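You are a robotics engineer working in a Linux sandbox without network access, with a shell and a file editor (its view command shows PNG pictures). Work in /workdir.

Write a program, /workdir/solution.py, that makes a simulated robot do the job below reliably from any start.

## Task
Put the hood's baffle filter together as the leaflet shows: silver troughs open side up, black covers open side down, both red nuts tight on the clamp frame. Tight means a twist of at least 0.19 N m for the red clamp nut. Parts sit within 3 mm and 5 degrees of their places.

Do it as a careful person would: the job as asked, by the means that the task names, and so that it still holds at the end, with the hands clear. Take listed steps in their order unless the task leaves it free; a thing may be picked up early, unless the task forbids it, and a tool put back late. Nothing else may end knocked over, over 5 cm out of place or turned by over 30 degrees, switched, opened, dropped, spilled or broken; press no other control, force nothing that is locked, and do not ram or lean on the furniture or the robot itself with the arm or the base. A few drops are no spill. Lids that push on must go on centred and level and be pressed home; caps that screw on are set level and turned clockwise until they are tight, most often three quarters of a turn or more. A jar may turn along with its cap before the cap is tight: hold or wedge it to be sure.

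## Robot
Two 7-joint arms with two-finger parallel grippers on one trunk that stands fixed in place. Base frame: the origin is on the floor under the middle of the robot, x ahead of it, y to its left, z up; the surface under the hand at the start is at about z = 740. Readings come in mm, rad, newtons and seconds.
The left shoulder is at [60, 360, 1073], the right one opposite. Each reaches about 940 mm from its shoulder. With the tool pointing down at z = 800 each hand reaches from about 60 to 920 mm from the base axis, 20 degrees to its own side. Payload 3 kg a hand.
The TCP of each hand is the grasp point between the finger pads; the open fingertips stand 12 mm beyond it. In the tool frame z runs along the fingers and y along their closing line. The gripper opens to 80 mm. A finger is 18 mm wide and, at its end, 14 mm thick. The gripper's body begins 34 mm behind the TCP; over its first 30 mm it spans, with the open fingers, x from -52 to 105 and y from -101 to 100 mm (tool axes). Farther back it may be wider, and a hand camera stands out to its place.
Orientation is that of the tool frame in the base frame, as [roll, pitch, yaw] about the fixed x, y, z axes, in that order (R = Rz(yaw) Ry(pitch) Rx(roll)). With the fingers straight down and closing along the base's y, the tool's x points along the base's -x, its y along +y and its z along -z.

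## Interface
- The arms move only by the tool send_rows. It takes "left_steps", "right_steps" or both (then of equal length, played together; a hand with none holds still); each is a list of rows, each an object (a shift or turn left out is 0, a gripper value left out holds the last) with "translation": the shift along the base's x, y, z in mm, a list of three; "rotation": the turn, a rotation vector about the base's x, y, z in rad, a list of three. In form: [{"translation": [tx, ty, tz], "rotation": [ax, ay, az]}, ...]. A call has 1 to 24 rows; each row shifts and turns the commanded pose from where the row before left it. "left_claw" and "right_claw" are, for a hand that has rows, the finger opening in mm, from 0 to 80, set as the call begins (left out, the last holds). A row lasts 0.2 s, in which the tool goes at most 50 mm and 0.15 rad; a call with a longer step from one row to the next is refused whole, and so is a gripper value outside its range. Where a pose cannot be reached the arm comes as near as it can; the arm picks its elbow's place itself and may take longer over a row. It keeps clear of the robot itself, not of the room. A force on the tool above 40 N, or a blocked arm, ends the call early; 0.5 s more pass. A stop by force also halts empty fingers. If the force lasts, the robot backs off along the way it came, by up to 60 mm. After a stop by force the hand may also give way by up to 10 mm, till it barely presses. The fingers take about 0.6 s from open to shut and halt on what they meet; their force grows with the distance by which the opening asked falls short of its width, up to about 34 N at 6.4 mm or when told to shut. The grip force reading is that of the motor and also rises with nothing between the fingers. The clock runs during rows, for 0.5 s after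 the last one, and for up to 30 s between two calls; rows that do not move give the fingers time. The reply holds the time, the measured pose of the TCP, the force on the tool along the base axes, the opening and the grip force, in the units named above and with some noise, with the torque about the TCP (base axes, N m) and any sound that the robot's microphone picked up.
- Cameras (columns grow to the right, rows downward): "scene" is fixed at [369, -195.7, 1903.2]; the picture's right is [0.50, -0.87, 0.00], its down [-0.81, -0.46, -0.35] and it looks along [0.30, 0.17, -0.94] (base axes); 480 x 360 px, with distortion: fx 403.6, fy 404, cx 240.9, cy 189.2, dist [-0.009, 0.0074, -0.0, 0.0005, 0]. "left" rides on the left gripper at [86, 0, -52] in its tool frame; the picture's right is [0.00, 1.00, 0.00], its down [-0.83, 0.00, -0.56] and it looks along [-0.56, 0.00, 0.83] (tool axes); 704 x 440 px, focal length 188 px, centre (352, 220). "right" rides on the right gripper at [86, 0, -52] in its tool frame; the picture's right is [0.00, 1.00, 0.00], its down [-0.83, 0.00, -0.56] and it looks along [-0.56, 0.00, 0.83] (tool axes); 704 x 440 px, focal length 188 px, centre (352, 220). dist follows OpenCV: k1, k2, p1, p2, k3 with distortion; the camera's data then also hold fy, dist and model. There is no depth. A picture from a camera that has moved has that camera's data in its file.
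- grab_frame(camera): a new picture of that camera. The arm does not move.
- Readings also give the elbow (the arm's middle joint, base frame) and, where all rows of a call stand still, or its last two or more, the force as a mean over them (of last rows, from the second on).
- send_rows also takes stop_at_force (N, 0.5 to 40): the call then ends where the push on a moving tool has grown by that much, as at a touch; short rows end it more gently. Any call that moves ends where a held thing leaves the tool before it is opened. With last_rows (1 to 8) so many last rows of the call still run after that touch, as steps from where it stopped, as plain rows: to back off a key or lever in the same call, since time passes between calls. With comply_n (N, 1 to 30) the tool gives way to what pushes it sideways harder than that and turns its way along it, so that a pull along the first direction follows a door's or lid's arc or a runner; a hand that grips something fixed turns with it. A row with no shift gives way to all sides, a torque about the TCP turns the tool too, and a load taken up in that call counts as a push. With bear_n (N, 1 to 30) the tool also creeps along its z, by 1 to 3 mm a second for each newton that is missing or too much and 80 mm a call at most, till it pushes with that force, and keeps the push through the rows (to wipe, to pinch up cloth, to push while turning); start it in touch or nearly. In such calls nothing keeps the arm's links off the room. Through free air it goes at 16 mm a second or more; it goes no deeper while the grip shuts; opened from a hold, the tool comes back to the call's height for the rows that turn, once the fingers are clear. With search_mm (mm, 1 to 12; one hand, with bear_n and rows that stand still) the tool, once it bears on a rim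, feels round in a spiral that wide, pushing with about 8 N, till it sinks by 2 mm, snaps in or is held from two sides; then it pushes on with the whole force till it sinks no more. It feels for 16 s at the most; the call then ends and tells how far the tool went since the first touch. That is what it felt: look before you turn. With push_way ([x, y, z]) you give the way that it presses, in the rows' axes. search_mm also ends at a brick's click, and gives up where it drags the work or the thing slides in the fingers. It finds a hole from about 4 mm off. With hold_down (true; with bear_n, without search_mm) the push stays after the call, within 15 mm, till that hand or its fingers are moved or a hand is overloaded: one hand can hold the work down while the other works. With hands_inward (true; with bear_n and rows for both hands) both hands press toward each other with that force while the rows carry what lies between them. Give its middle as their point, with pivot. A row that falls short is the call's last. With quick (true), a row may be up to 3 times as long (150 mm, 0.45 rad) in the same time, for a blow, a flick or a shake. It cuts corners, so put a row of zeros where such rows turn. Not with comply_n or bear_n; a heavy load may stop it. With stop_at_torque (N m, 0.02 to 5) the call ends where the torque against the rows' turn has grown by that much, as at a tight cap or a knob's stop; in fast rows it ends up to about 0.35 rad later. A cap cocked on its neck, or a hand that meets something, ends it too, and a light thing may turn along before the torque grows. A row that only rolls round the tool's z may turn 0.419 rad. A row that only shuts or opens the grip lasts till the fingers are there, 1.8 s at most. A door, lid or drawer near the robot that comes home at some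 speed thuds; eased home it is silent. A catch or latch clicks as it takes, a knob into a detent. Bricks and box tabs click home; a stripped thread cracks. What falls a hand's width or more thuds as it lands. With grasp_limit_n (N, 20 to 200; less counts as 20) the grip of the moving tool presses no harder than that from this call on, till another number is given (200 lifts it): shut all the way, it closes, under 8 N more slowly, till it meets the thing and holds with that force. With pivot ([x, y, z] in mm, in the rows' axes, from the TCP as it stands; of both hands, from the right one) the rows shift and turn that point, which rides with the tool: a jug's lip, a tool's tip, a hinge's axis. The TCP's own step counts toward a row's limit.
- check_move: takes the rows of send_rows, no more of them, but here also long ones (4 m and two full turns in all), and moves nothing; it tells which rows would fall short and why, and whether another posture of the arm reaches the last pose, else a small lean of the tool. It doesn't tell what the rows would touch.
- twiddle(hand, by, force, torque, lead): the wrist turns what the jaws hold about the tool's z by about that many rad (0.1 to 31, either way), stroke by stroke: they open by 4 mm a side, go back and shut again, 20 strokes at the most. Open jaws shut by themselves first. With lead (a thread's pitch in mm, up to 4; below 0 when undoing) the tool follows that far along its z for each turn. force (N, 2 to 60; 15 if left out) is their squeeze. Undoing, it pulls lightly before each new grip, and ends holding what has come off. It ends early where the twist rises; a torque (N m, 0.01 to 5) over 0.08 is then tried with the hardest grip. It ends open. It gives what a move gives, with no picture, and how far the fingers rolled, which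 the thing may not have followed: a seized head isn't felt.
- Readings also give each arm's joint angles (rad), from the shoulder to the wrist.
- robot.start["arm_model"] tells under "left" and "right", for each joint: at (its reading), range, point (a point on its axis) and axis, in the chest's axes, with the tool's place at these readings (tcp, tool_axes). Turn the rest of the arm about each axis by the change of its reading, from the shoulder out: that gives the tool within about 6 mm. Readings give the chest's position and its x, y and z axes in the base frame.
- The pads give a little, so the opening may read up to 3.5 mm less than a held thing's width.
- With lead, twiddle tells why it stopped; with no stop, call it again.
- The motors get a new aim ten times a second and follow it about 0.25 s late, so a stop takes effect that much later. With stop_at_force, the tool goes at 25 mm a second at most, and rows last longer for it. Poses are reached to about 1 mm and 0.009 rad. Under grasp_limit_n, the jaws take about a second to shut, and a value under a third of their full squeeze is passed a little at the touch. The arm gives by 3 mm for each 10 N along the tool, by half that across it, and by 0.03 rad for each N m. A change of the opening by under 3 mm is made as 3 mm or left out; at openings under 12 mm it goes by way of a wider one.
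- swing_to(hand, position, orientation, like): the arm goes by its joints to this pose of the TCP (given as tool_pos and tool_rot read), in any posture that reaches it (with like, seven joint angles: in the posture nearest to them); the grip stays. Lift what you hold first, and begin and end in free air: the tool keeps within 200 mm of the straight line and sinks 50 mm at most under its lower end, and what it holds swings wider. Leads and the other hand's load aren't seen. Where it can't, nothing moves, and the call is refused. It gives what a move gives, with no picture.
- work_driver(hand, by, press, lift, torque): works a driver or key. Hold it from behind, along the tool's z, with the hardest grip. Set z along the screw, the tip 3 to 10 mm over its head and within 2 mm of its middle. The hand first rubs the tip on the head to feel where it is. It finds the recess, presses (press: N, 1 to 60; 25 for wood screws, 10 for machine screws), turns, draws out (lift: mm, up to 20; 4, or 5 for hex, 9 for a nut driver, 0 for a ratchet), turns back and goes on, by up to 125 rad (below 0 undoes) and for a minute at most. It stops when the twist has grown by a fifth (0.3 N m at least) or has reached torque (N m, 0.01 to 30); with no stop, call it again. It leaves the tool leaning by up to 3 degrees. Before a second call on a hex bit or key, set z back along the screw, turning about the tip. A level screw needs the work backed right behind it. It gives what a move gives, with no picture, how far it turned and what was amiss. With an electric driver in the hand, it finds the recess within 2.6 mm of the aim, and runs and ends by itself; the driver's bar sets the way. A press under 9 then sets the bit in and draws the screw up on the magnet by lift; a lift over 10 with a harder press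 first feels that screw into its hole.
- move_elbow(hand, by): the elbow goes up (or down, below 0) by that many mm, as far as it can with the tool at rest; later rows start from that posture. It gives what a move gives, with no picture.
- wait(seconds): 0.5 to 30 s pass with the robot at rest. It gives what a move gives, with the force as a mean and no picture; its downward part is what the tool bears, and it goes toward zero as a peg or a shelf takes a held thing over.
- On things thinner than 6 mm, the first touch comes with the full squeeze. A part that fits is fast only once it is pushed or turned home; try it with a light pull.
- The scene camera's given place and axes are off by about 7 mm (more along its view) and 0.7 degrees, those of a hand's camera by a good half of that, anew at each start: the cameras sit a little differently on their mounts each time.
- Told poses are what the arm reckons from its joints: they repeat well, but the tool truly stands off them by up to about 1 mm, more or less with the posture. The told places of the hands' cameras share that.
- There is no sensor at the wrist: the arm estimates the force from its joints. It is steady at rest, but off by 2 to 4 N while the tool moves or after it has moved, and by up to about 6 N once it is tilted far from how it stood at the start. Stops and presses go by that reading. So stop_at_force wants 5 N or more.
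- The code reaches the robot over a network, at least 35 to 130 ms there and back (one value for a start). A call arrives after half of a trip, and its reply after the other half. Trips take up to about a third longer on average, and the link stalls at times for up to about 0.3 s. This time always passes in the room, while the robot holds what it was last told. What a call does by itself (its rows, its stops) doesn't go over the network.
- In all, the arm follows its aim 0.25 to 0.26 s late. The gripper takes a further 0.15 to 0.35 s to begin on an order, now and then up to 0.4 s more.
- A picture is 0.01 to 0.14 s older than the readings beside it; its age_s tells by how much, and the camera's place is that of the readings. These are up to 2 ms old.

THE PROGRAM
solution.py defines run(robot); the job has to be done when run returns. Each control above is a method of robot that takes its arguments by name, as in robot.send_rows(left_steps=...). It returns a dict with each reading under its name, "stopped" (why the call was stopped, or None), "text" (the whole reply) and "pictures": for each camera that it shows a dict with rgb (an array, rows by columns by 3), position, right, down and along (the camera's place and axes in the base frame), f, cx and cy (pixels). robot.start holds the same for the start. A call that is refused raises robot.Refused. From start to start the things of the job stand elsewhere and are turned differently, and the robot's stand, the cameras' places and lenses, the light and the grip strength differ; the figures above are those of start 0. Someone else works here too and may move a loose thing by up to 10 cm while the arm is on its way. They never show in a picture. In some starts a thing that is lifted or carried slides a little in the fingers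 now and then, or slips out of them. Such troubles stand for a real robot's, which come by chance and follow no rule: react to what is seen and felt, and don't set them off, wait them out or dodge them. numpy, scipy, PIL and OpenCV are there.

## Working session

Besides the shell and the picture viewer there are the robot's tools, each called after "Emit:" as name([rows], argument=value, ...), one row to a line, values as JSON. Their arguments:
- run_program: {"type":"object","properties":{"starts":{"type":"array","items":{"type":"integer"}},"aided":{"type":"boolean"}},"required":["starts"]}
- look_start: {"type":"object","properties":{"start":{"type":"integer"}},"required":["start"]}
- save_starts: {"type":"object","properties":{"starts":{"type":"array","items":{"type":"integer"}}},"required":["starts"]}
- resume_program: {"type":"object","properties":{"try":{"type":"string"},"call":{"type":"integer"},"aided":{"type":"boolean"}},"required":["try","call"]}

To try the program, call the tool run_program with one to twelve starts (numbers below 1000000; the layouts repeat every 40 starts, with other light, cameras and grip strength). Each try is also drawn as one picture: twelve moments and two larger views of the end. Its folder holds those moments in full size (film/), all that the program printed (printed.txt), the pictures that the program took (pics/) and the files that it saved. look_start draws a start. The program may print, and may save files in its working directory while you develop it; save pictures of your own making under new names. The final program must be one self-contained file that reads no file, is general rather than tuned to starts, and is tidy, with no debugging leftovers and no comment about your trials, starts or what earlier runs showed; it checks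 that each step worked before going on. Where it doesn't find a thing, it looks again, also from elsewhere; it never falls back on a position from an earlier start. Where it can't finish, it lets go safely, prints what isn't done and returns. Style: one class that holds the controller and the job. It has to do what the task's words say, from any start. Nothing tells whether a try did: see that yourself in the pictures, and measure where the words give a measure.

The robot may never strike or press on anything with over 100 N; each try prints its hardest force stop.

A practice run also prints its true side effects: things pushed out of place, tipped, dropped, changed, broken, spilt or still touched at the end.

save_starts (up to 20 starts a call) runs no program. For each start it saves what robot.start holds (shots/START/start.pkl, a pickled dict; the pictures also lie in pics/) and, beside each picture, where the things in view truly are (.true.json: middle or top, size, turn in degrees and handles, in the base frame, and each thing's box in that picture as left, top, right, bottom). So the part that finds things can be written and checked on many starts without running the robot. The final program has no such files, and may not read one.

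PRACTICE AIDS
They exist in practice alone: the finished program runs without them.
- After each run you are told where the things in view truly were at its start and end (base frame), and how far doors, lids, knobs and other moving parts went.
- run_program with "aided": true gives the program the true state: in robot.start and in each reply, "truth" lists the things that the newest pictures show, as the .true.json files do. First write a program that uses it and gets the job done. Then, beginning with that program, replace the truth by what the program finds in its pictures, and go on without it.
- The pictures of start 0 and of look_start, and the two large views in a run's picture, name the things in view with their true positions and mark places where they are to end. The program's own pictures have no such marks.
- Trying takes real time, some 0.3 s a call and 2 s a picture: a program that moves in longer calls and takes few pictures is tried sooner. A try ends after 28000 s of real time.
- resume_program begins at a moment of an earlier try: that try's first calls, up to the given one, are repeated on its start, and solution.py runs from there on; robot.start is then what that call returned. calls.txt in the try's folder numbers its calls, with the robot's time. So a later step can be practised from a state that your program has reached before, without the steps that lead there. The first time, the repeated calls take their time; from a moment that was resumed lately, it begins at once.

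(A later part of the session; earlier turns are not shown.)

```bash
cd /workdir && ls runs/021_start0 | head -20; ls runs/021_start0/* | wc -l; du -sh runs/021_start0; df -h /workdir | tail -1; sed -n 1,175p runs/021_start0/log.txt | cut -c1-200
```

```text
calls.txt
film
film.png
log.txt
map0010.png
map0038.png
map0990.png
map1105.png
map1115.png
map1220.png
map1237.png
map1340.png
map1440.png
map1463.png
map1473.png
meta.pkl
p0002.png
p0003.png
p0005.png
p0006.png
1383
319M	runs/021_start0
/dev/vda        252G  2.5G   79G   4% /
> calibrate
  > survey
    #1 t3 send_ l11 (679.3 240.6 1039.9|y68.7 p0.3 r0.0) e [-0.7  0.6 -0.1] o 20.2 F [-0.5, 1.0, -0.9] tz 0.11 q3 0.08 q7 1.40 ey 333 {'left_claw': 20, 'right_claw': 20}
    #1 t3 send_ r11 (679.6 -240.5 1041.2|y-68.9 p0.1 r0.0) e [-0.4 -0.5  1.2] o 19.6 F [0.1, 0.7, 0.1] tz 0.08 q3 -0.01 q7 1.39 ey -328 {'left_claw': 20, 'right_claw': 20}
    #4 t8 send_ l20 (690.3 330.9 1040.2|y-68.7 p-0.2 r-0.1) e [0.3 0.9 0.2] o 20.2 F [2.0, -0.9, -0.8] tz -0.03 q3 0.27 q7 -1.10 ey 371 {'left_claw': 20, 'right_claw': 20}
    #4 t8 send_ r20 (691.0 -330.9 1040.7|y68.9 p-0.1 r0.1) e [ 1.  -0.9  0.7] o 19.6 F [-0.7, -0.6, 0.2] tz -0.02 q3 0.18 q7 -1.12 ey -365 {'left_claw': 20, 'right_claw': 20}
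    #7 t11 send_ l11 (450.1 300.5 1039.9|y-0.2 p0.0 r0.2) e [ 0.1  0.5 -0.1] o 20.2 F [2.0, -1.9, -0.4] tz 0.03 q3 0.33 q7 0.02 ey 321 {'left_claw': 20, 'right_claw': 20}
    #7 t11 send_ r11 (450.4 -300.7 1040.5|y0.1 p0.3 r-0.0) e [ 0.4 -0.7  0.5] o 19.6 F [-0.9, -1.4, -0.9] tz 0.06 q3 0.23 q7 0.05 ey -335 {'left_claw': 20, 'right_claw': 20}
    #10 t14 send_ l8 (540.5 370.8 1229.8|y-0.2 p0.0 r0.2) e [ 0.5  0.8 -0.2] o 20.2 F [-0.4, -1.1, -1.0] tz -0.16 q3 0.21 q7 -0.07 ey 342 
    #10 t14 send_ r8 (541.0 -451.2 1230.4|y0.2 p0.1 r0.0) e [ 1.  -1.2  0.4] o 19.6 F [-0.4, 0.8, 0.8] tz -0.01 q3 0.02 q7 -0.20 ey -359 
    mat [625, -800, 211, 1078] leaflet (946.0 37.0 740.0|y1.0 p0.0 r0.0)
      frame None (685.0 34.0 740.0|y-93.0 p0.0 r0.0)
      clamp None (736.0 -242.0 740.0|y90.0 p0.0 r0.0)
      nut None (715.0 -470.0 740.0|y0.0 p0.0 r0.0)
      nut None (544.0 -269.0 740.0|y0.0 p0.0 r0.0)
      trough None (655.0 271.0 740.0|y111.0 p0.0 r0.0)
      trough None (505.0 265.0 740.0|y126.0 p0.0 r0.0)
      trough None (787.0 274.0 740.0|y93.0 p0.0 r0.0)
      cover None (775.0 520.0 740.0|y171.0 p0.0 r0.0)
      cover None (439.0 -272.0 740.0|y60.0 p0.0 r0.0)
      cover None (751.0 442.0 740.0|y3.0 p0.0 r0.0)
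      trough None (475.0 55.0 740.0|y126.0 p0.0 r0.0)
  #11 t24 send_ l15 (684.6 34.2 859.8|y-102.2 p0.0 r0.3) e [-0.4  0.2 -0.2] o 40.2 F [1.9, -0.9, -0.3] tz 0.04 q3 0.44 q7 -1.08 ey 290 {'left_claw': 40}
  #13 t26 swing l0 (684.7 33.7 859.4|y-102.1 p0.0 r0.5) e [-0.3 -0.3 -0.6] o 40.2 F [1.8, 1.1, 0.6] tz 0.02 q3 0.12 q7 -1.24 ey 250 
  #14 t29 send_ l12 (684.7 33.9 860.3|y-27.6 p-0.1 r-0.1) e [-0.3 -0.1  0.3] o 40.2 F [0.3, 0.3, 0.9] tz 0.0 q3 -0.10 q7 -0.05 ey 222 {'left_claw': 40}
  #16 t33 send_ l12 (684.9 34.5 861.0|y46.8 p-0.2 r-0.3) e [-0.1  0.5  1. ] o 40.2 F [-0.6, -0.6, 1.1] tz -0.03 q3 -0.35 q7 1.12 ey 190 {'left_claw': 40}
  fit p12 frame (686.2 45.9 739.4|y-96.3 p0.3 r-0.1) share 0.82 TRUE d[ 0.2  6.8 -0.6] yaw -0.3 tilt 0
  fit p15 frame (679.5 41.9 740.1|y-96.2 p0.2 r-0.3) share 0.82 TRUE d[-6.4  2.9  0.1] yaw -0.2 tilt 0
  fit p17 frame (681.1 35.0 739.5|y-96.4 p-0.1 r0.1) share 0.80 TRUE d[-4.9 -4.  -0.5] yaw -0.4 tilt 0
  fit p17 frame (685.1 39.7 740.0|y-96.3 p0.0 r0.0) share 0.75 TRUE d[-0.9  0.7 -0. ] yaw -0.3 tilt 0
  #18 t37 swing l0 (684.7 34.3 861.4|y46.8 p0.0 r-0.2) e [-0.3  0.3  1.4] o 40.2 F [0.4, -0.4, -1.7] tz 0.03 q3 -0.10 q7 1.25 ey 221 
  #19 t40 send_ l14 (540.6 370.5 1229.7|y-0.1 p-0.4 r-0.2) e [ 0.6  0.5 -0.3] o 40.2 F [1.2, -2.2, -0.9] tz -0.02 q3 -0.26 q7 0.03 ey 382 
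  #20 t44 send_ r17 (685.7 39.1 859.6|y-41.8 p0.0 r0.2) e [ 0.6 -0.6 -0.4] o 39.6 F [-0.6, -0.3, 0.3] tz 0.08 q3 0.26 q7 1.41 ey -230 {'right_claw': 40}
  #22 t48 send_ r12 (686.0 39.0 859.5|y32.7 p-0.0 r-0.1) e [ 0.9 -0.7 -0.5] o 39.6 F [-1.0, 0.7, -0.3] tz 0.11 q3 0.48 q7 0.21 ey -256 {'right_claw': 40}
  #24 t49 swing r0 (686.1 38.2 859.3|y32.6 p-0.1 r-0.1) e [ 1.  -1.5 -0.7] o 39.6 F [-0.6, -1.2, -1.2] tz 0.11 q3 0.11 q7 0.05 ey -215 
  #25 t52 send_ r12 (684.9 40.8 860.6|y107.1 p0.3 r0.1) e [-0.2  1.1  0.6] o 39.6 F [0.4, -0.7, -1.1] tz 0.13 q3 0.34 q7 -1.15 ey -238 {'right_claw': 40}
  fit p21 frame (691.6 39.9 742.6|y-95.7 p-0.1 r-0.0) share 0.71 TRUE d[5.6 0.9 2.6] yaw 0.3 tilt 0
  fit p23 frame (685.8 44.8 742.8|y-95.8 p0.2 r0.0) share 0.78 TRUE d[-0.2  5.8  2.8] yaw 0.2 tilt 0
  fit p26 frame (679.7 40.9 742.4|y-95.7 p0.1 r-0.3) share 0.79 TRUE d[-6.2  1.9  2.4] yaw 0.3 tilt 0
  fit p26 frame (685.4 38.8 740.0|y-95.8 p0.0 r-0.0) share 0.76 TRUE d[-0.6 -0.2 -0. ] yaw 0.2 tilt 0
  > survey
    #27 t56 swing r0 (685.6 40.5 860.7|y107.0 p0.2 r0.1) e [0.5 0.8 0.7] o 39.6 F [-0.3, 0.5, -1.0] tz -0.01 q3 0.11 q7 -1.24 ey -215 
    #28 t60 send_ r17 (539.3 -449.7 1229.7|y0.2 p0.3 r0.1) e [-0.7  0.3 -0.3] o 39.6 F [-0.6, -0.2, 0.4] tz 0.01 q3 -0.24 q7 -0.14 ey -379 
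    #29 t63 send_ l11 (680.5 240.7 1039.5|y68.8 p-0.4 r-0.2) e [ 0.5  0.7 -0.5] o 20.2 F [0.4, 0.9, 1.1] tz 0.02 q3 -0.15 q7 1.36 ey 317 {'left_claw': 20, 'right_claw': 20}
    #29 t63 send_ r11 (679.0 -239.7 1040.0|y-68.6 p0.0 r0.1) e [-1.   0.3  0. ] o 19.6 F [-0.8, -1.3, -0.5] tz 0.06 q3 -0.04 q7 1.38 ey -325 {'left_claw': 20, 'right_claw': 20}
    #32 t68 send_ l20 (691.3 331.8 1040.0|y-68.7 p-0.2 r-0.3) e [1.3 1.8 0. ] o 20.2 F [0.7, -2.6, -0.3] tz 0.01 q3 0.05 q7 -1.15 ey 356 {'left_claw': 20, 'right_claw': 20}
    #32 t68 send_ r20 (690.1 -330.7 1039.9|y69.0 p0.0 r0.2) e [ 0.1 -0.7 -0.1] o 19.6 F [-1.2, 0.7, 0.4] tz 0.13 q3 0.14 q7 -1.13 ey -361 {'left_claw': 20, 'right_claw': 20}
    #35 t71 send_ l11 (450.8 301.6 1040.0|y0.1 p-0.1 r0.1) e [0.8 1.6 0. ] o 20.2 F [1.3, -1.7, -1.1] tz -0.02 q3 0.09 q7 0.12 ey 356 {'left_claw': 20, 'right_claw': 20}
    #35 t71 send_ r11 (450.1 -299.7 1039.8|y0.2 p0.1 r-0.2) e [ 0.1  0.3 -0.2] o 19.6 F [-1.7, 0.6, -0.1] tz 0.18 q3 0.17 q7 0.08 ey -344 {'left_claw': 20, 'right_claw': 20}
    #38 t74 send_ l8 (541.7 371.7 1228.9|y-0.0 p-0.2 r-0.1) e [ 1.7  1.7 -1.1] o 20.2 F [0.8, -0.6, 0.1] tz 0.03 q3 -0.01 q7 -0.02 ey 361 
    #38 t74 send_ r8 (540.2 -450.3 1229.5|y0.3 p0.1 r-0.1) e [ 0.2 -0.3 -0.5] o 19.6 F [-0.5, -0.6, -0.7] tz 0.16 q3 -0.03 q7 -0.18 ey -364 
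    mat [625, -560, 217, 1075] leaflet (946.0 34.0 740.0|y0.0 p0.0 r0.0)
      frame None (685.0 40.0 740.0|y-96.0 p0.0 r0.0)
      clamp None (733.0 -245.0 740.0|y90.0 p0.0 r0.0)
      nut None (541.0 -272.0 740.0|y0.0 p0.0 r0.0)
      nut None (715.0 -476.0 740.0|y0.0 p0.0 r0.0)
      trough None (505.0 271.0 740.0|y126.0 p0.0 r0.0)
      trough None (658.0 271.0 740.0|y111.0 p0.0 r0.0)
      cover None (778.0 517.0 740.0|y168.0 p0.0 r0.0)
      trough None (790.0 271.0 740.0|y93.0 p0.0 r0.0)
      trough None (481.0 55.0 740.0|y126.0 p0.0 r0.0)
      cover None (754.0 439.0 740.0|y3.0 p0.0 r0.0)
      cover None (436.0 -275.0 740.0|y60.0 p0.0 r0.0)
> pick left trough grip(10.0 19.2 16.5|y180.0 p0.0 r0.0) at(481.0 55.0 740.0|y126.0 p0.0 r0.0)
  > approach left trough grip(10.0 19.2 16.5|y180.0 p0.0 r0.0) at(481.0 55.0 740.0|y126.0 p0.0 r0.0) 18
    #39 t84 send_ l14 (460.8 53.1 855.5|y-53.9 p-0.2 r0.1) e [ 1.3  1.3 -1. ] o 17.2 F [-0.8, 3.1, 0.7] tz 0.06 q3 0.28 q7 -0.18 ey 283 {'left_claw': 18}
    fit p40 trough (484.3 56.2 740.0|y125.5 p0.0 r0.0) share 0.94 TRUE d[-0.7  1.2  0. ] yaw -0.5 tilt 0
    #41 t86 send_ l4 (464.1 54.4 791.9|y-54.4 p-0.2 r0.1) e [ 1.3  1.2 -0.6] o 17.2 F [-1.0, -1.1, 1.6] tz 0.02 q3 0.21 q7 -0.13 ey 262 
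    fit p42 trough (484.9 55.9 740.0|y125.6 p-0.0 r-0.0) share 0.91 TRUE d[-0.1  0.9  0. ] yaw -0.4 tilt 0
    #43 t88 send_ l4 (463.8 53.3 776.6|y-54.4 p-0.1 r-0.4) e [ 1.7  1.7 -0.5] o 17.2 F [0.0, -0.4, 1.0] tz 0.04 q3 0.20 q7 -0.12 ey 259 
  #44 t90 send_ l6 (463.5 53.3 756.2|y-54.4 p-0.1 r-0.4) e [ 1.4  1.7 -0.8] o 17.2 F [0.1, -1.7, 2.7] tz 0.16 q3 0.18 q7 -0.11 ey 251 {'stop_at_force': 7}
  #45 t91 send_ l1 (463.4 53.3 756.3|y-54.4 p-0.1 r-0.4) e [ 1.3  1.7 -0.7] o 2.4 F [0.2, -1.7, 2.6] tz 0.17 q3 0.18 q7 -0.10 ey 251 {'left_claw': 0}
  #46 t93 send_ l6 (463.8 53.5 808.8|y-54.4 p-0.1 r-0.4) e [ 1.7  1.9 -0.2] o 2.4 F [0.5, -2.2, -1.5] tz 0.13 q3 0.24 q7 -0.15 ey 270 
  fit p47 trough (485.3 56.0 792.0|y125.5 p-0.6 r-0.0) share 0.78 TRUE d[ 0.3  0.9 -0. ] yaw -0.5 tilt 0
> set_in left trough grip(10.0 19.2 16.5|y180.0 p0.0 r0.0) at(485.3 56.0 792.0|y125.5 p-0.6 r-0.0) 0
  #48 t96 send_ l11 (653.2 106.8 808.9|y-6.1 p-1.0 r-0.6) e [ 2.1  0.9 -1.4] o 2.4 F [-1.5, -1.4, -1.4] tz -0.08 q3 0.04 q7 0.32 ey 265 
  fit p49 trough (665.6 123.9 792.6|y173.5 p0.8 r0.2) share 0.90 TRUE d[-0.5  0.9 -0.4] yaw -0.5 tilt 1
  fit p49 frame (684.9 38.6 740.0|y-96.2 p-0.0 r-0.0) share 0.66 TRUE d[-1.1 -0.4  0. ] yaw -0.2 tilt 0
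  #50 t98 send_ l4 (683.2 102.9 809.7|y-6.1 p-0.4 r-0.5) e [ 1.6  1.  -0.6] o 2.4 F [-0.7, -1.7, -0.2] tz 0.05 q3 0.04 q7 0.30 ey 262 
  #51 t100 send_ l4 (683.2 102.9 783.4|y-6.1 p-0.4 r-0.5) e [ 1.6  1.  -0.9] o 2.4 F [0.5, -2.0, -0.3] tz -0.05 q3 0.04 q7 0.30 ey 259 
  #52 t101 send_ l3 (682.0 101.7 784.0|y-5.6 p-0.2 r-0.1) e [ 1.7  0.7 -1.1] o 2.4 F [1.3, -0.3, -0.8] tz -0.03 q3 0.04 q7 0.32 ey 258 
  fit p53 trough (694.0 119.3 768.0|y173.9 p0.1 r-0.2) share 0.85 TRUE d[-0.   0.2 -0. ] yaw -0.1 tilt 0
  fit p53 frame (685.2 38.8 740.0|y-96.2 p-0.0 r-0.0) share 0.69 TRUE d[-0.8 -0.2  0. ] yaw -0.2 tilt 0
  #54 t103 send_ l3 (682.0 101.7 774.3|y-5.6 p-0.2 r-0.1) e [ 1.7  0.7 -0.9] o 2.4 F [1.2, 0.7, 1.0] tz -0.01 q3 0.04 q7 0.32 ey 256 {'stop_at_force': 7}
  fit p55 trough (693.9 119.0 758.0|y173.9 p-0.1 r-0.2) share 0.90 TRUE d[-0.1 -0.   0. ] yaw -0.1 tilt 0
  fit p55 frame (685.1 38.7 740.0|y-96.2 p-0.0 r-0.0) share 0.67 TRUE d[-0.9 -0.3  0. ] yaw -0.2 tilt 0
  #56 t105 send_ l4 (682.4 102.1 762.1|y-5.6 p-0.3 r-0.5) e [ 2.1  1.1 -1.1] o 2.4 F [-0.3, -0.1, 1.3] tz -0.03 q3 0.04 q7 0.31 ey 255 {'stop_at_force': 7}
  fit p57 trough (694.3 119.5 745.7|y173.7 p0.1 r0.2) share 0.89 TRUE d[0.2 0.5 0.7] yaw -0.3 tilt 1
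  fit p57 frame (685.2 39.1 740.0|y-96.2 p-0.0 r-0.0) share 0.66 TRUE d[-0.8  0.1  0. ] yaw -0.2 tilt 0
  #58 t107 send_ l1 (682.4 102.1 762.2|y-5.6 p-0.3 r-0.5) e [ 2.1  1.1 -1. ] o 12.4 F [-0.2, -0.4, 2.2] tz 0.0 q3 0.04 q7 0.31 ey 255 {'left_claw': 12}
  > check_seat left trough grip(10.0 19.2 16.5|y180.0 p0.0 r0.0) at(694.3 119.5 745.7|y173.7 p0.1 r0.2) 0
    #59 t108 send_ l5 (681.7 102.5 787.5|y-5.6 p-0.3 r-0.5) e [ 1.4  1.5 -0.7] o 12.4 F [1.8, -1.6, -1.0] tz -0.18 q3 0.04 q7 0.31 ey 259 
    #60 t110 send_ l4 (681.7 101.8 849.1|y-5.7 p-0.5 r-0.6) e [ 1.4  0.8 -0.9] o 70.0 F [0.1, -0.5, -0.9] tz -0.03 q3 0.04 q7 0.31 ey 268 {'left_claw': 70}
    fit p61 frame (684.3 39.4 740.0|y-96.2 p-0.0 r-0.0) share 0.84 TRUE d[-1.7  0.4  0. ] yaw -0.2 tilt 0
    fit p61 trough (694.0 119.6 744.0|y173.9 p-0.0 r0.0) share 0.78 TRUE d[0.  0.6 0. ] yaw -0.1 tilt 0
    fit p61 trough (694.1 119.7 743.4|y173.7 p0.3 r-0.9) share 0.90 TRUE d[ 0.   0.6 -0.6] yaw -0.3 tilt 0
> pick left trough grip(10.0 19.2 16.5|y180.0 p0.0 r0.0) at(658.0 271.0 740.0|y111.0 p0.0 r0.0)
  > approach left trough grip(10.0 19.2 16.5|y180.0 p0.0 r0.0) at(658.0 271.0 740.0|y111.0 p0.0 r0.0) 18
    #62 t114 send_ l10 (637.9 274.1 855.3|y-69.3 p-0.3 r-0.3) e [ 1.5  0.7 -1.2] o 17.5 F [0.5, -2.0, 0.0] tz 0.02 q3 0.23 q7 -0.96 ey 358 {'left_claw': 18}
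    fit p63 trough (659.3 271.0 740.0|y110.9 p-0.0 r0.0) share 0.96 TRUE d[-0.7  1.  -0. ] yaw -1.1 tilt 0
    #64 t116 send_ l4 (639.0 273.8 791.3|y-69.3 p-0.2 r-0.3) e [ 1.3  0.3 -1.2] o 17.5 F [0.3, -1.5, 0.6] tz 0.03 q3 0.19 q7 -0.93 ey 357 
    fit p65 trough (659.8 270.6 740.0|y111.0 p-0.0 r-0.0) share 0.98 TRUE d[-0.2  0.6  0. ] yaw -1.0 tilt 0
    #66 t118 send_ l3 (638.4 273.8 776.9|y-68.8 p-0.1 r0.1) e [ 1.3  1.  -0.8] o 17.5 F [2.3, -1.3, 1.3] tz 0.05 q3 0.17 q7 -0.91 ey 354 
    #67 t119 send_ l3 (638.8 272.8 776.5|y-68.8 p-0.1 r0.1) e [ 1.8  0.4 -1. ] o 17.5 F [0.8, -1.6, 0.7] tz -0.01 q3 0.17 q7 -0.91 ey 354 
    #68 t120 send_ l3 (638.5 273.3 776.3|y-69.1 p0.2 r0.1) e [ 1.7  0.8 -1.2] o 17.5 F [-1.3, -0.9, 0.5] tz -0.02 q3 0.17 q7 -0.91 ey 354 
  #69 t122 send_ l5 (638.5 272.9 756.5|y-69.1 p0.2 r0.0) e [ 1.7  0.4 -1.2] o 17.5 F [-0.8, -0.2, 1.1] tz 0.06 q3 0.16 q7 -0.90 ey 353 {'stop_at_force': 7}
  #70 t123 send_ l1 (638.5 273.0 756.6|y-69.1 p0.3 r0.0) e [ 1.7  0.5 -1.1] o 2.4 F [-0.9, 0.0, 1.0] tz 0.07 q3 0.16 q7 -0.90 ey 353 {'left_claw': 0}
  #71 t125 send_ l6 (638.4 273.0 809.2|y-69.1 p0.2 r0.0) e [ 1.6  0.5 -0.5] o 2.4 F [-0.3, 0.5, -3.4] tz -0.1 q3 0.19 q7 -0.92 ey 356 
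  fit p72 trough (659.6 270.4 792.7|y110.5 p-0.2 r-0.0) share 0.84 TRUE d[-0.4  0.4 -0.3] yaw -0.5 tilt 0
> set_in left trough grip(10.0 19.2 16.5|y180.0 p0.0 r0.0) at(659.6 270.4 792.7|y110.5 p-0.2 r-0.0) 1
  #73 t129 send_ l14 (646.9 52.2 810.3|y-6.2 p-0.2 r-0.1) e [ 1.4  0.8 -0.2] o 2.4 F [1.8, -0.8, -0.4] tz -0.08 q3 0.02 q7 0.39 ey 239 
  fit p74 trough (659.0 69.7 793.8|y173.3 p0.3 r0.1) share 0.90 TRUE d[ 0.   0.7 -0.2] yaw -0.7 tilt 1
  fit p74 frame (685.6 39.0 740.0|y-96.2 p-0.0 r-0.0) share 0.65 TRUE d[-0.4  0.   0. ] yaw -0.2 tilt 0
  #75 t131 send_ l4 (678.1 49.6 810.1|y-5.7 p-0.2 r-0.1) e [ 1.5  1.4 -0.4] o 2.4 F [0.9, -1.2, -1.0] tz -0.07 q3 0.02 q7 0.37 ey 236 
  #76 t132 send_ l4 (677.9 49.6 784.4|y-5.7 p-0.2 r-0.1) e [ 1.3  1.4 -0.1] o 2.4 F [1.3, -2.0, 0.3] tz 0.08 q3 0.01 q7 0.38 ey 232 
  #77 t134 send_ l3 (676.5 47.9 785.2|y-5.7 p-0.0 r0.2) e [1.  0.7 0.6] o 2.4 F [0.5, -1.0, 0.7] tz -0.01 q3 0.01 q7 0.38 ey 231 
  fit p78 trough (688.5 65.4 768.8|y173.8 p0.3 r-0.1) share 0.90 TRUE d[0.5 0.4 0.8] yaw -0.2 tilt 0
  fit p78 frame (685.6 39.2 740.0|y-96.2 p-0.0 r-0.0) share 0.65 TRUE d[-0.4  0.2  0. ] yaw -0.2 tilt 0
  #79 t136 send_ l3 (677.2 48.2 784.4|y-5.6 p0.4 r-0.2) e [1.6 0.5 0.4] o 2.4 F [1.3, 1.0, -1.5] tz -0.12 q3 0.02 q7 0.37 ey 233 
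  #80 t137 send_ l3 (676.5 48.9 784.0|y-5.7 p0.7 r0.2) e [ 1.2  1.1 -0.1] o 2.4 F [1.0, 0.6, -1.5] tz -0.07 q3 0.02 q7 0.38 ey 232 
  #81 t138 send_ l3 (676.3 48.5 784.3|y-5.6 p0.4 r-0.3) e [ 1.   0.8 -0.1] o 2.4 F [2.0, -0.6, -0.4] tz -0.04 q3 0.02 q7 0.37 ey 232 
  fit p82 trough (688.2 66.0 767.5|y173.8 p-0.1 r0.4) share 0.88 TRUE d[0.2 1.  0.5] yaw -0.2 tilt 1
  fit p82 frame (685.7 39.4 740.0|y-96.2 p-0.0 r-0.0) share 0.65 TRUE d[-0.3  0.4  0. ] yaw -0.2 tilt 0
  #83 t140 send_ l3 (676.2 48.6 774.8|y-5.6 p0.4 r-0.3) e [0.9 0.9 0.1] o 2.4 F [1.7, -0.2, -0.4] tz -0.03 q3 0.02 q7 0.37 ey 232 {'stop_at_force': 7}
  fit p84 trough (688.1 65.9 758.5|y173.9 p-0.2 r0.3) share 0.95 TRUE d[0.1 0.9 0.5] yaw -0.1 tilt 1
  fit p84 frame (685.6 39.3 740.0|y-96.2 p-0.0 r-0.0) share 0.58 TRUE d[-0.4  0.3  0. ] yaw -0.2 tilt 0
  #85 t142 send_ l4 (676.6 48.5 762.0|y-5.7 p0.0 r-0.0) e [ 1.3  0.8 -0.1] o 2.4 F [-0.8, -1.0, -0.6] tz 0.09 q3 0.01 q7 0.38 ey 228 {'stop_at_force': 7}
  fit p86 trough (688.7 65.6 745.6|y173.8 p0.2 r0.1) share 0.88 TRUE d[-0.3  0.7  0.6] yaw -0.2 tilt 0
  fit p86 frame (685.6 39.1 740.0|y-96.2 p-0.0 r-0.0) share 0.53 TRUE d[-0.4  0.1  0. ] yaw -0.2 tilt 0
  #87 t144 send_ l1 (676.6 48.5 762.1|y-5.7 p0.0 r-0.0) e [1.3 0.8 0. ] o 12.4 F [-0.8, -0.9, 0.3] tz 0.08 q3 0.01 q7 0.38 ey 228 {'left_claw': 12}
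  > check_seat left trough grip(10.0 19.2 16.5|y180.0 p0.0 r0.0) at(688.7 65.6 745.6|y173.8 p0.2 r0.1) 1
    #88 t145 send_ l5 (676.1 48.8 787.5|y-5.7 p0.0 r-0.0) e [0.8 1.1 0.4] o 12.4 F [0.5, -1.3, -0.3] tz -0.02 q3 0.02 q7 0.38 ey 233 
    #89 t147 send_ l4 (676.5 48.5 850.6|y-5.7 p0.2 r0.0) e [1.2 0.8 0.6] o 69.8 F [2.7, 0.8, -1.3] tz -0.02 q3 0.02 q7 0.38 ey 242 {'left_claw': 70}
    fit p90 frame (684.9 39.3 740.0|y-96.2 p-0.0 r-0.0) share 0.83 TRUE d[-1.1  0.3  0. ] yaw -0.2 tilt 0
    fit p90 trough (688.3 65.6 744.0|y173.6 p-0.0 r0.0) share 0.80 TRUE d[-0.7  0.6  0. ] yaw -0.4 tilt 0
    fit p90 trough (687.9 65.1 746.9|y174.3 p-1.8 r0.6) share 0.76 TRUE d[-0.8  0.1  2.9] yaw 0.3 tilt 0
> pick left trough grip(10.0 19.2 16.5|y180.0 p0.0 r0.0) at(505.0 271.0 740.0|y126.0 p0.0 r0.0)
  > approach left trough grip(10.0 19.2 16.5|y180.0 p0.0 r0.0) at(505.0 271.0 740.0|y126.0 p0.0 r0.0) 18
    #91 t151 send_ l9 (484.6 269.3 856.9|y-54.0 p-0.2 r0.1) e [1.1 1.5 0.4] o 18.2 F [1.2, -1.3, 0.1] tz -0.08 q3 0.13 q7 -0.71 ey 341 {'left_claw': 18}
    fit p92 trough (507.0 270.3 740.0|y125.2 p-0.0 r0.0) share 0.86 TRUE d[-1.   0.3  0. ] yaw -0.8 tilt 0
    #93 t152 send_ l4 (486.7 268.5 792.8|y-54.9 p-0.2 r0.1) e [1.2 1.1 0.3] o 18.2 F [1.2, -0.6, 0.0] tz 0.05 q3 0.09 q7 -0.67 ey 336 
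    fit p94 trough (507.7 270.1 740.0|y125.3 p-0.0 r0.0) share 0.89 TRUE d[-0.3  0.1  0. ] yaw -0.7 tilt 0
    #95 t154 send_ l4 (486.2 267.6 776.4|y-54.8 p-0.1 r0.0) e [1.2 1.5 0.2] o 18.2 F [1.4, -1.3, 1.8] tz 0.1 q3 0.07 q7 -0.66 ey 333 
  #96 t156 send_ l5 (486.4 267.5 756.2|y-54.8 p-0.1 r0.0) e [ 1.4  1.4 -0.1] o 18.2 F [0.3, -1.7, 3.1] tz 0.14 q3 0.06 q7 -0.64 ey 329 {'stop_at_force': 7}
  #97 t157 send_ l1 (486.4 267.5 756.2|y-54.8 p-0.1 r0.0) e [ 1.4  1.4 -0.1] o 2.4 F [0.1, -1.6, 3.3] tz 0.14 q3 0.06 q7 -0.64 ey 329 {'left_claw': 0}
  #98 t159 send_ l6 (486.6 267.5 808.6|y-54.8 p-0.1 r0.0) e [1.6 1.4 0.3] o 2.4 F [0.3, -1.3, -1.2] tz -0.04 q3 0.08 q7 -0.70 ey 334 
  fit p99 trough (507.8 270.1 792.8|y124.7 p-0.1 r0.0) share 0.91 TRUE d[-0.2  0.1 -0.2] yaw -0.3 tilt 0
> set_in left trough grip(10.0 19.2 16.5|y180.0 p0.0 r0.0) at(507.8 270.1 792.8|y124.7 p-0.1 r0.0) 2
  #100 t163 send_ l15 (640.8 -0.3 809.1|y-6.1 p-0.7 r-0.1) e [ 0.6  2.  -0.6] o 2.4 F [0.4, 0.6, -1.3] tz 0.0 q3 -0.04 q7 0.43 ey 208 
  fit p101 trough (653.0 17.0 793.7|y173.4 p0.4 r0.1) share 0.88 TRUE d[-0.   1.   0.7] yaw -0.6 tilt 1
  fit p101 frame (686.2 39.9 740.0|y-96.3 p-0.0 r-0.0) share 0.43 TRUE d[0.2 0.9 0. ] yaw -0.3 tilt 0
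  #102 t166 send_ l4 (672.8 -2.6 809.3|y-6.1 p-0.7 r-0.1) e [ 1.5  1.7 -0.2] o 2.4 F [-1.0, 0.4, -2.0] tz -0.05 q3 -0.04 q7 0.41 ey 206 
  #103 t167 send_ l4 (672.1 -2.3 783.3|y-6.1 p-0.7 r-0.1) e [ 0.8  2.  -0.2] o 2.4 F [2.5, -0.9, 1.8] tz -0.03 q3 -0.04 q7 0.41 ey 204 
  #104 t168 send_ l3 (671.9 -3.7 783.7|y-5.6 p0.0 r0.0) e [1.3 2.3 0.1] o 2.4 F [0.6, 0.5, 0.6] tz -0.05 q3 -0.04 q7 0.41 ey 202 
  #105 t169 send_ l3 (671.5 -4.4 783.6|y-5.9 p-0.3 r0.1) e [1.2 1.9 0.1] o 2.4 F [1.5, 0.7, 0.4] tz 0.02 q3 -0.04 q7 0.42 ey 202 
  fit p106 trough (683.6 12.8 767.8|y173.6 p0.0 r-0.0) share 0.92 TRUE d[-0.4  0.8  0.8] yaw -0.4 tilt 0
  fit p106 frame (686.2 39.7 740.0|y-96.3 p-0.0 r-0.0) share 0.56 TRUE d[0.2 0.7 0. ] yaw -0.3 tilt 0
  #107 t171 send_ l3 (671.4 -4.5 773.7|y-5.9 p-0.3 r0.1) e [ 1.1  1.8 -0. ] o 2.4 F [1.0, 0.4, 2.0] tz 0.08 q3 -0.04 q7 0.41 ey 201 {'stop_at_force': 7}
  fit p108 trough (683.3 12.9 758.1|y173.6 p0.1 r-0.0) share 0.97 TRUE d[-0.7  0.9  1.1] yaw -0.4 tilt 0
  fit p108 frame (686.1 39.5 740.0|y-96.3 p-0.0 r-0.0) share 0.58 TRUE d[0.1 0.5 0. ] yaw -0.3 tilt 0
  #109 t173 send_ l4 (671.3 -4.4 762.1|y-5.9 p-0.3 r0.1) e [1.  1.9 0.4] o 2.4 F [1.7, -1.1, 1.3] tz 0.0 q3 -0.04 q7 0.42 ey 200 {'stop_at_force': 7}
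  fit p110 trough (683.3 12.6 746.2|y173.6 p-0.1 r0.0) share 0.88 TRUE d[0.3 0.6 0.2] yaw -0.4 tilt 0
  fit p110 frame (686.0 39.3 740.0|y-96.3 p-0.0 r-0.0) share 0.52 TRUE d[0.  0.3 0. ] yaw -0.3 tilt 0
  #111 t175 send_ l1 (671.3 -4.5 762.1|y-5.9 p-0.3 r0.1) e [1.  1.8 0.4] o 12.4 F [1.7, -1.0, 2.3] tz -0.01 q3 -0.04 q7 0.42 ey 200 {'left_claw': 12}
  > check_seat left trough grip(10.0 19.2 16.5|y180.0 p0.0 r0.0) at(683.3 12.6 746.2|y173.6 p-0.1 r0.0) 2
    #112 t177 send_ l5 (671.3 -4.6 787.2|y-5.9 p-0.3 r0.1) e [1.  1.7 0.5] o 12.4 F [0.1, -0.8, -1.6] tz 0.02 q3 -0.04 q7 0.42 ey 203 
    #113 t179 send_ l4 (671.5 -4.1 849.6|y-5.9 p-0.1 r-0.1) e [ 1.2  2.2 -0.4] o 69.4 F [-0.2, -1.9, -0.7] tz -0.03 q3 -0.04 q7 0.41 ey 214 {'left_claw': 70}
    fit p114 frame (685.4 39.6 740.0|y-96.3 p-0.0 r-0.0) share 0.76 TRUE d[-0.6  0.6  0. ] yaw -0.3 tilt 0
    fit p114 trough (683.3 12.7 744.0|y173.6 p-0.0 r0.0) share 0.89 TRUE d[0.3 0.7 0. ] yaw -0.4 tilt 0
    fit p114 trough (683.0 12.1 745.2|y173.6 p-0.7 r2.4) share 0.88 TRUE d[0.1 0.4 1.2] yaw -0.4 tilt 0
> pick left trough grip(40.0 -19.3 19.5|y180.0 p0.0 r0.0) at(790.0 271.0 740.0|y93.0 p0.0 r0.0)
  > approach left trough grip(40.0 -19.3 19.5|y180.0 p0.0 r0.0) at(790.0 271.0 740.0|y93.0 p0.0 r0.0) 18
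    #115 t184 send_ l13 (808.4 314.1 860.1|y-87.2 p-0.2 r-0.2) e [1.3 2.1 0.6] o 18.4 F [-0.6, -2.2, -0.7] tz -0.09 q3 0.18 q7 -1.39 ey 363 {'left_claw': 18}
    fit p116 trough (789.3 275.8 740.0|y91.0 p0.0 r-0.0) share 0.71 TRUE d[-0.7  0.8 -0. ] yaw -0.0 tilt 0
  < approach FAILED
```

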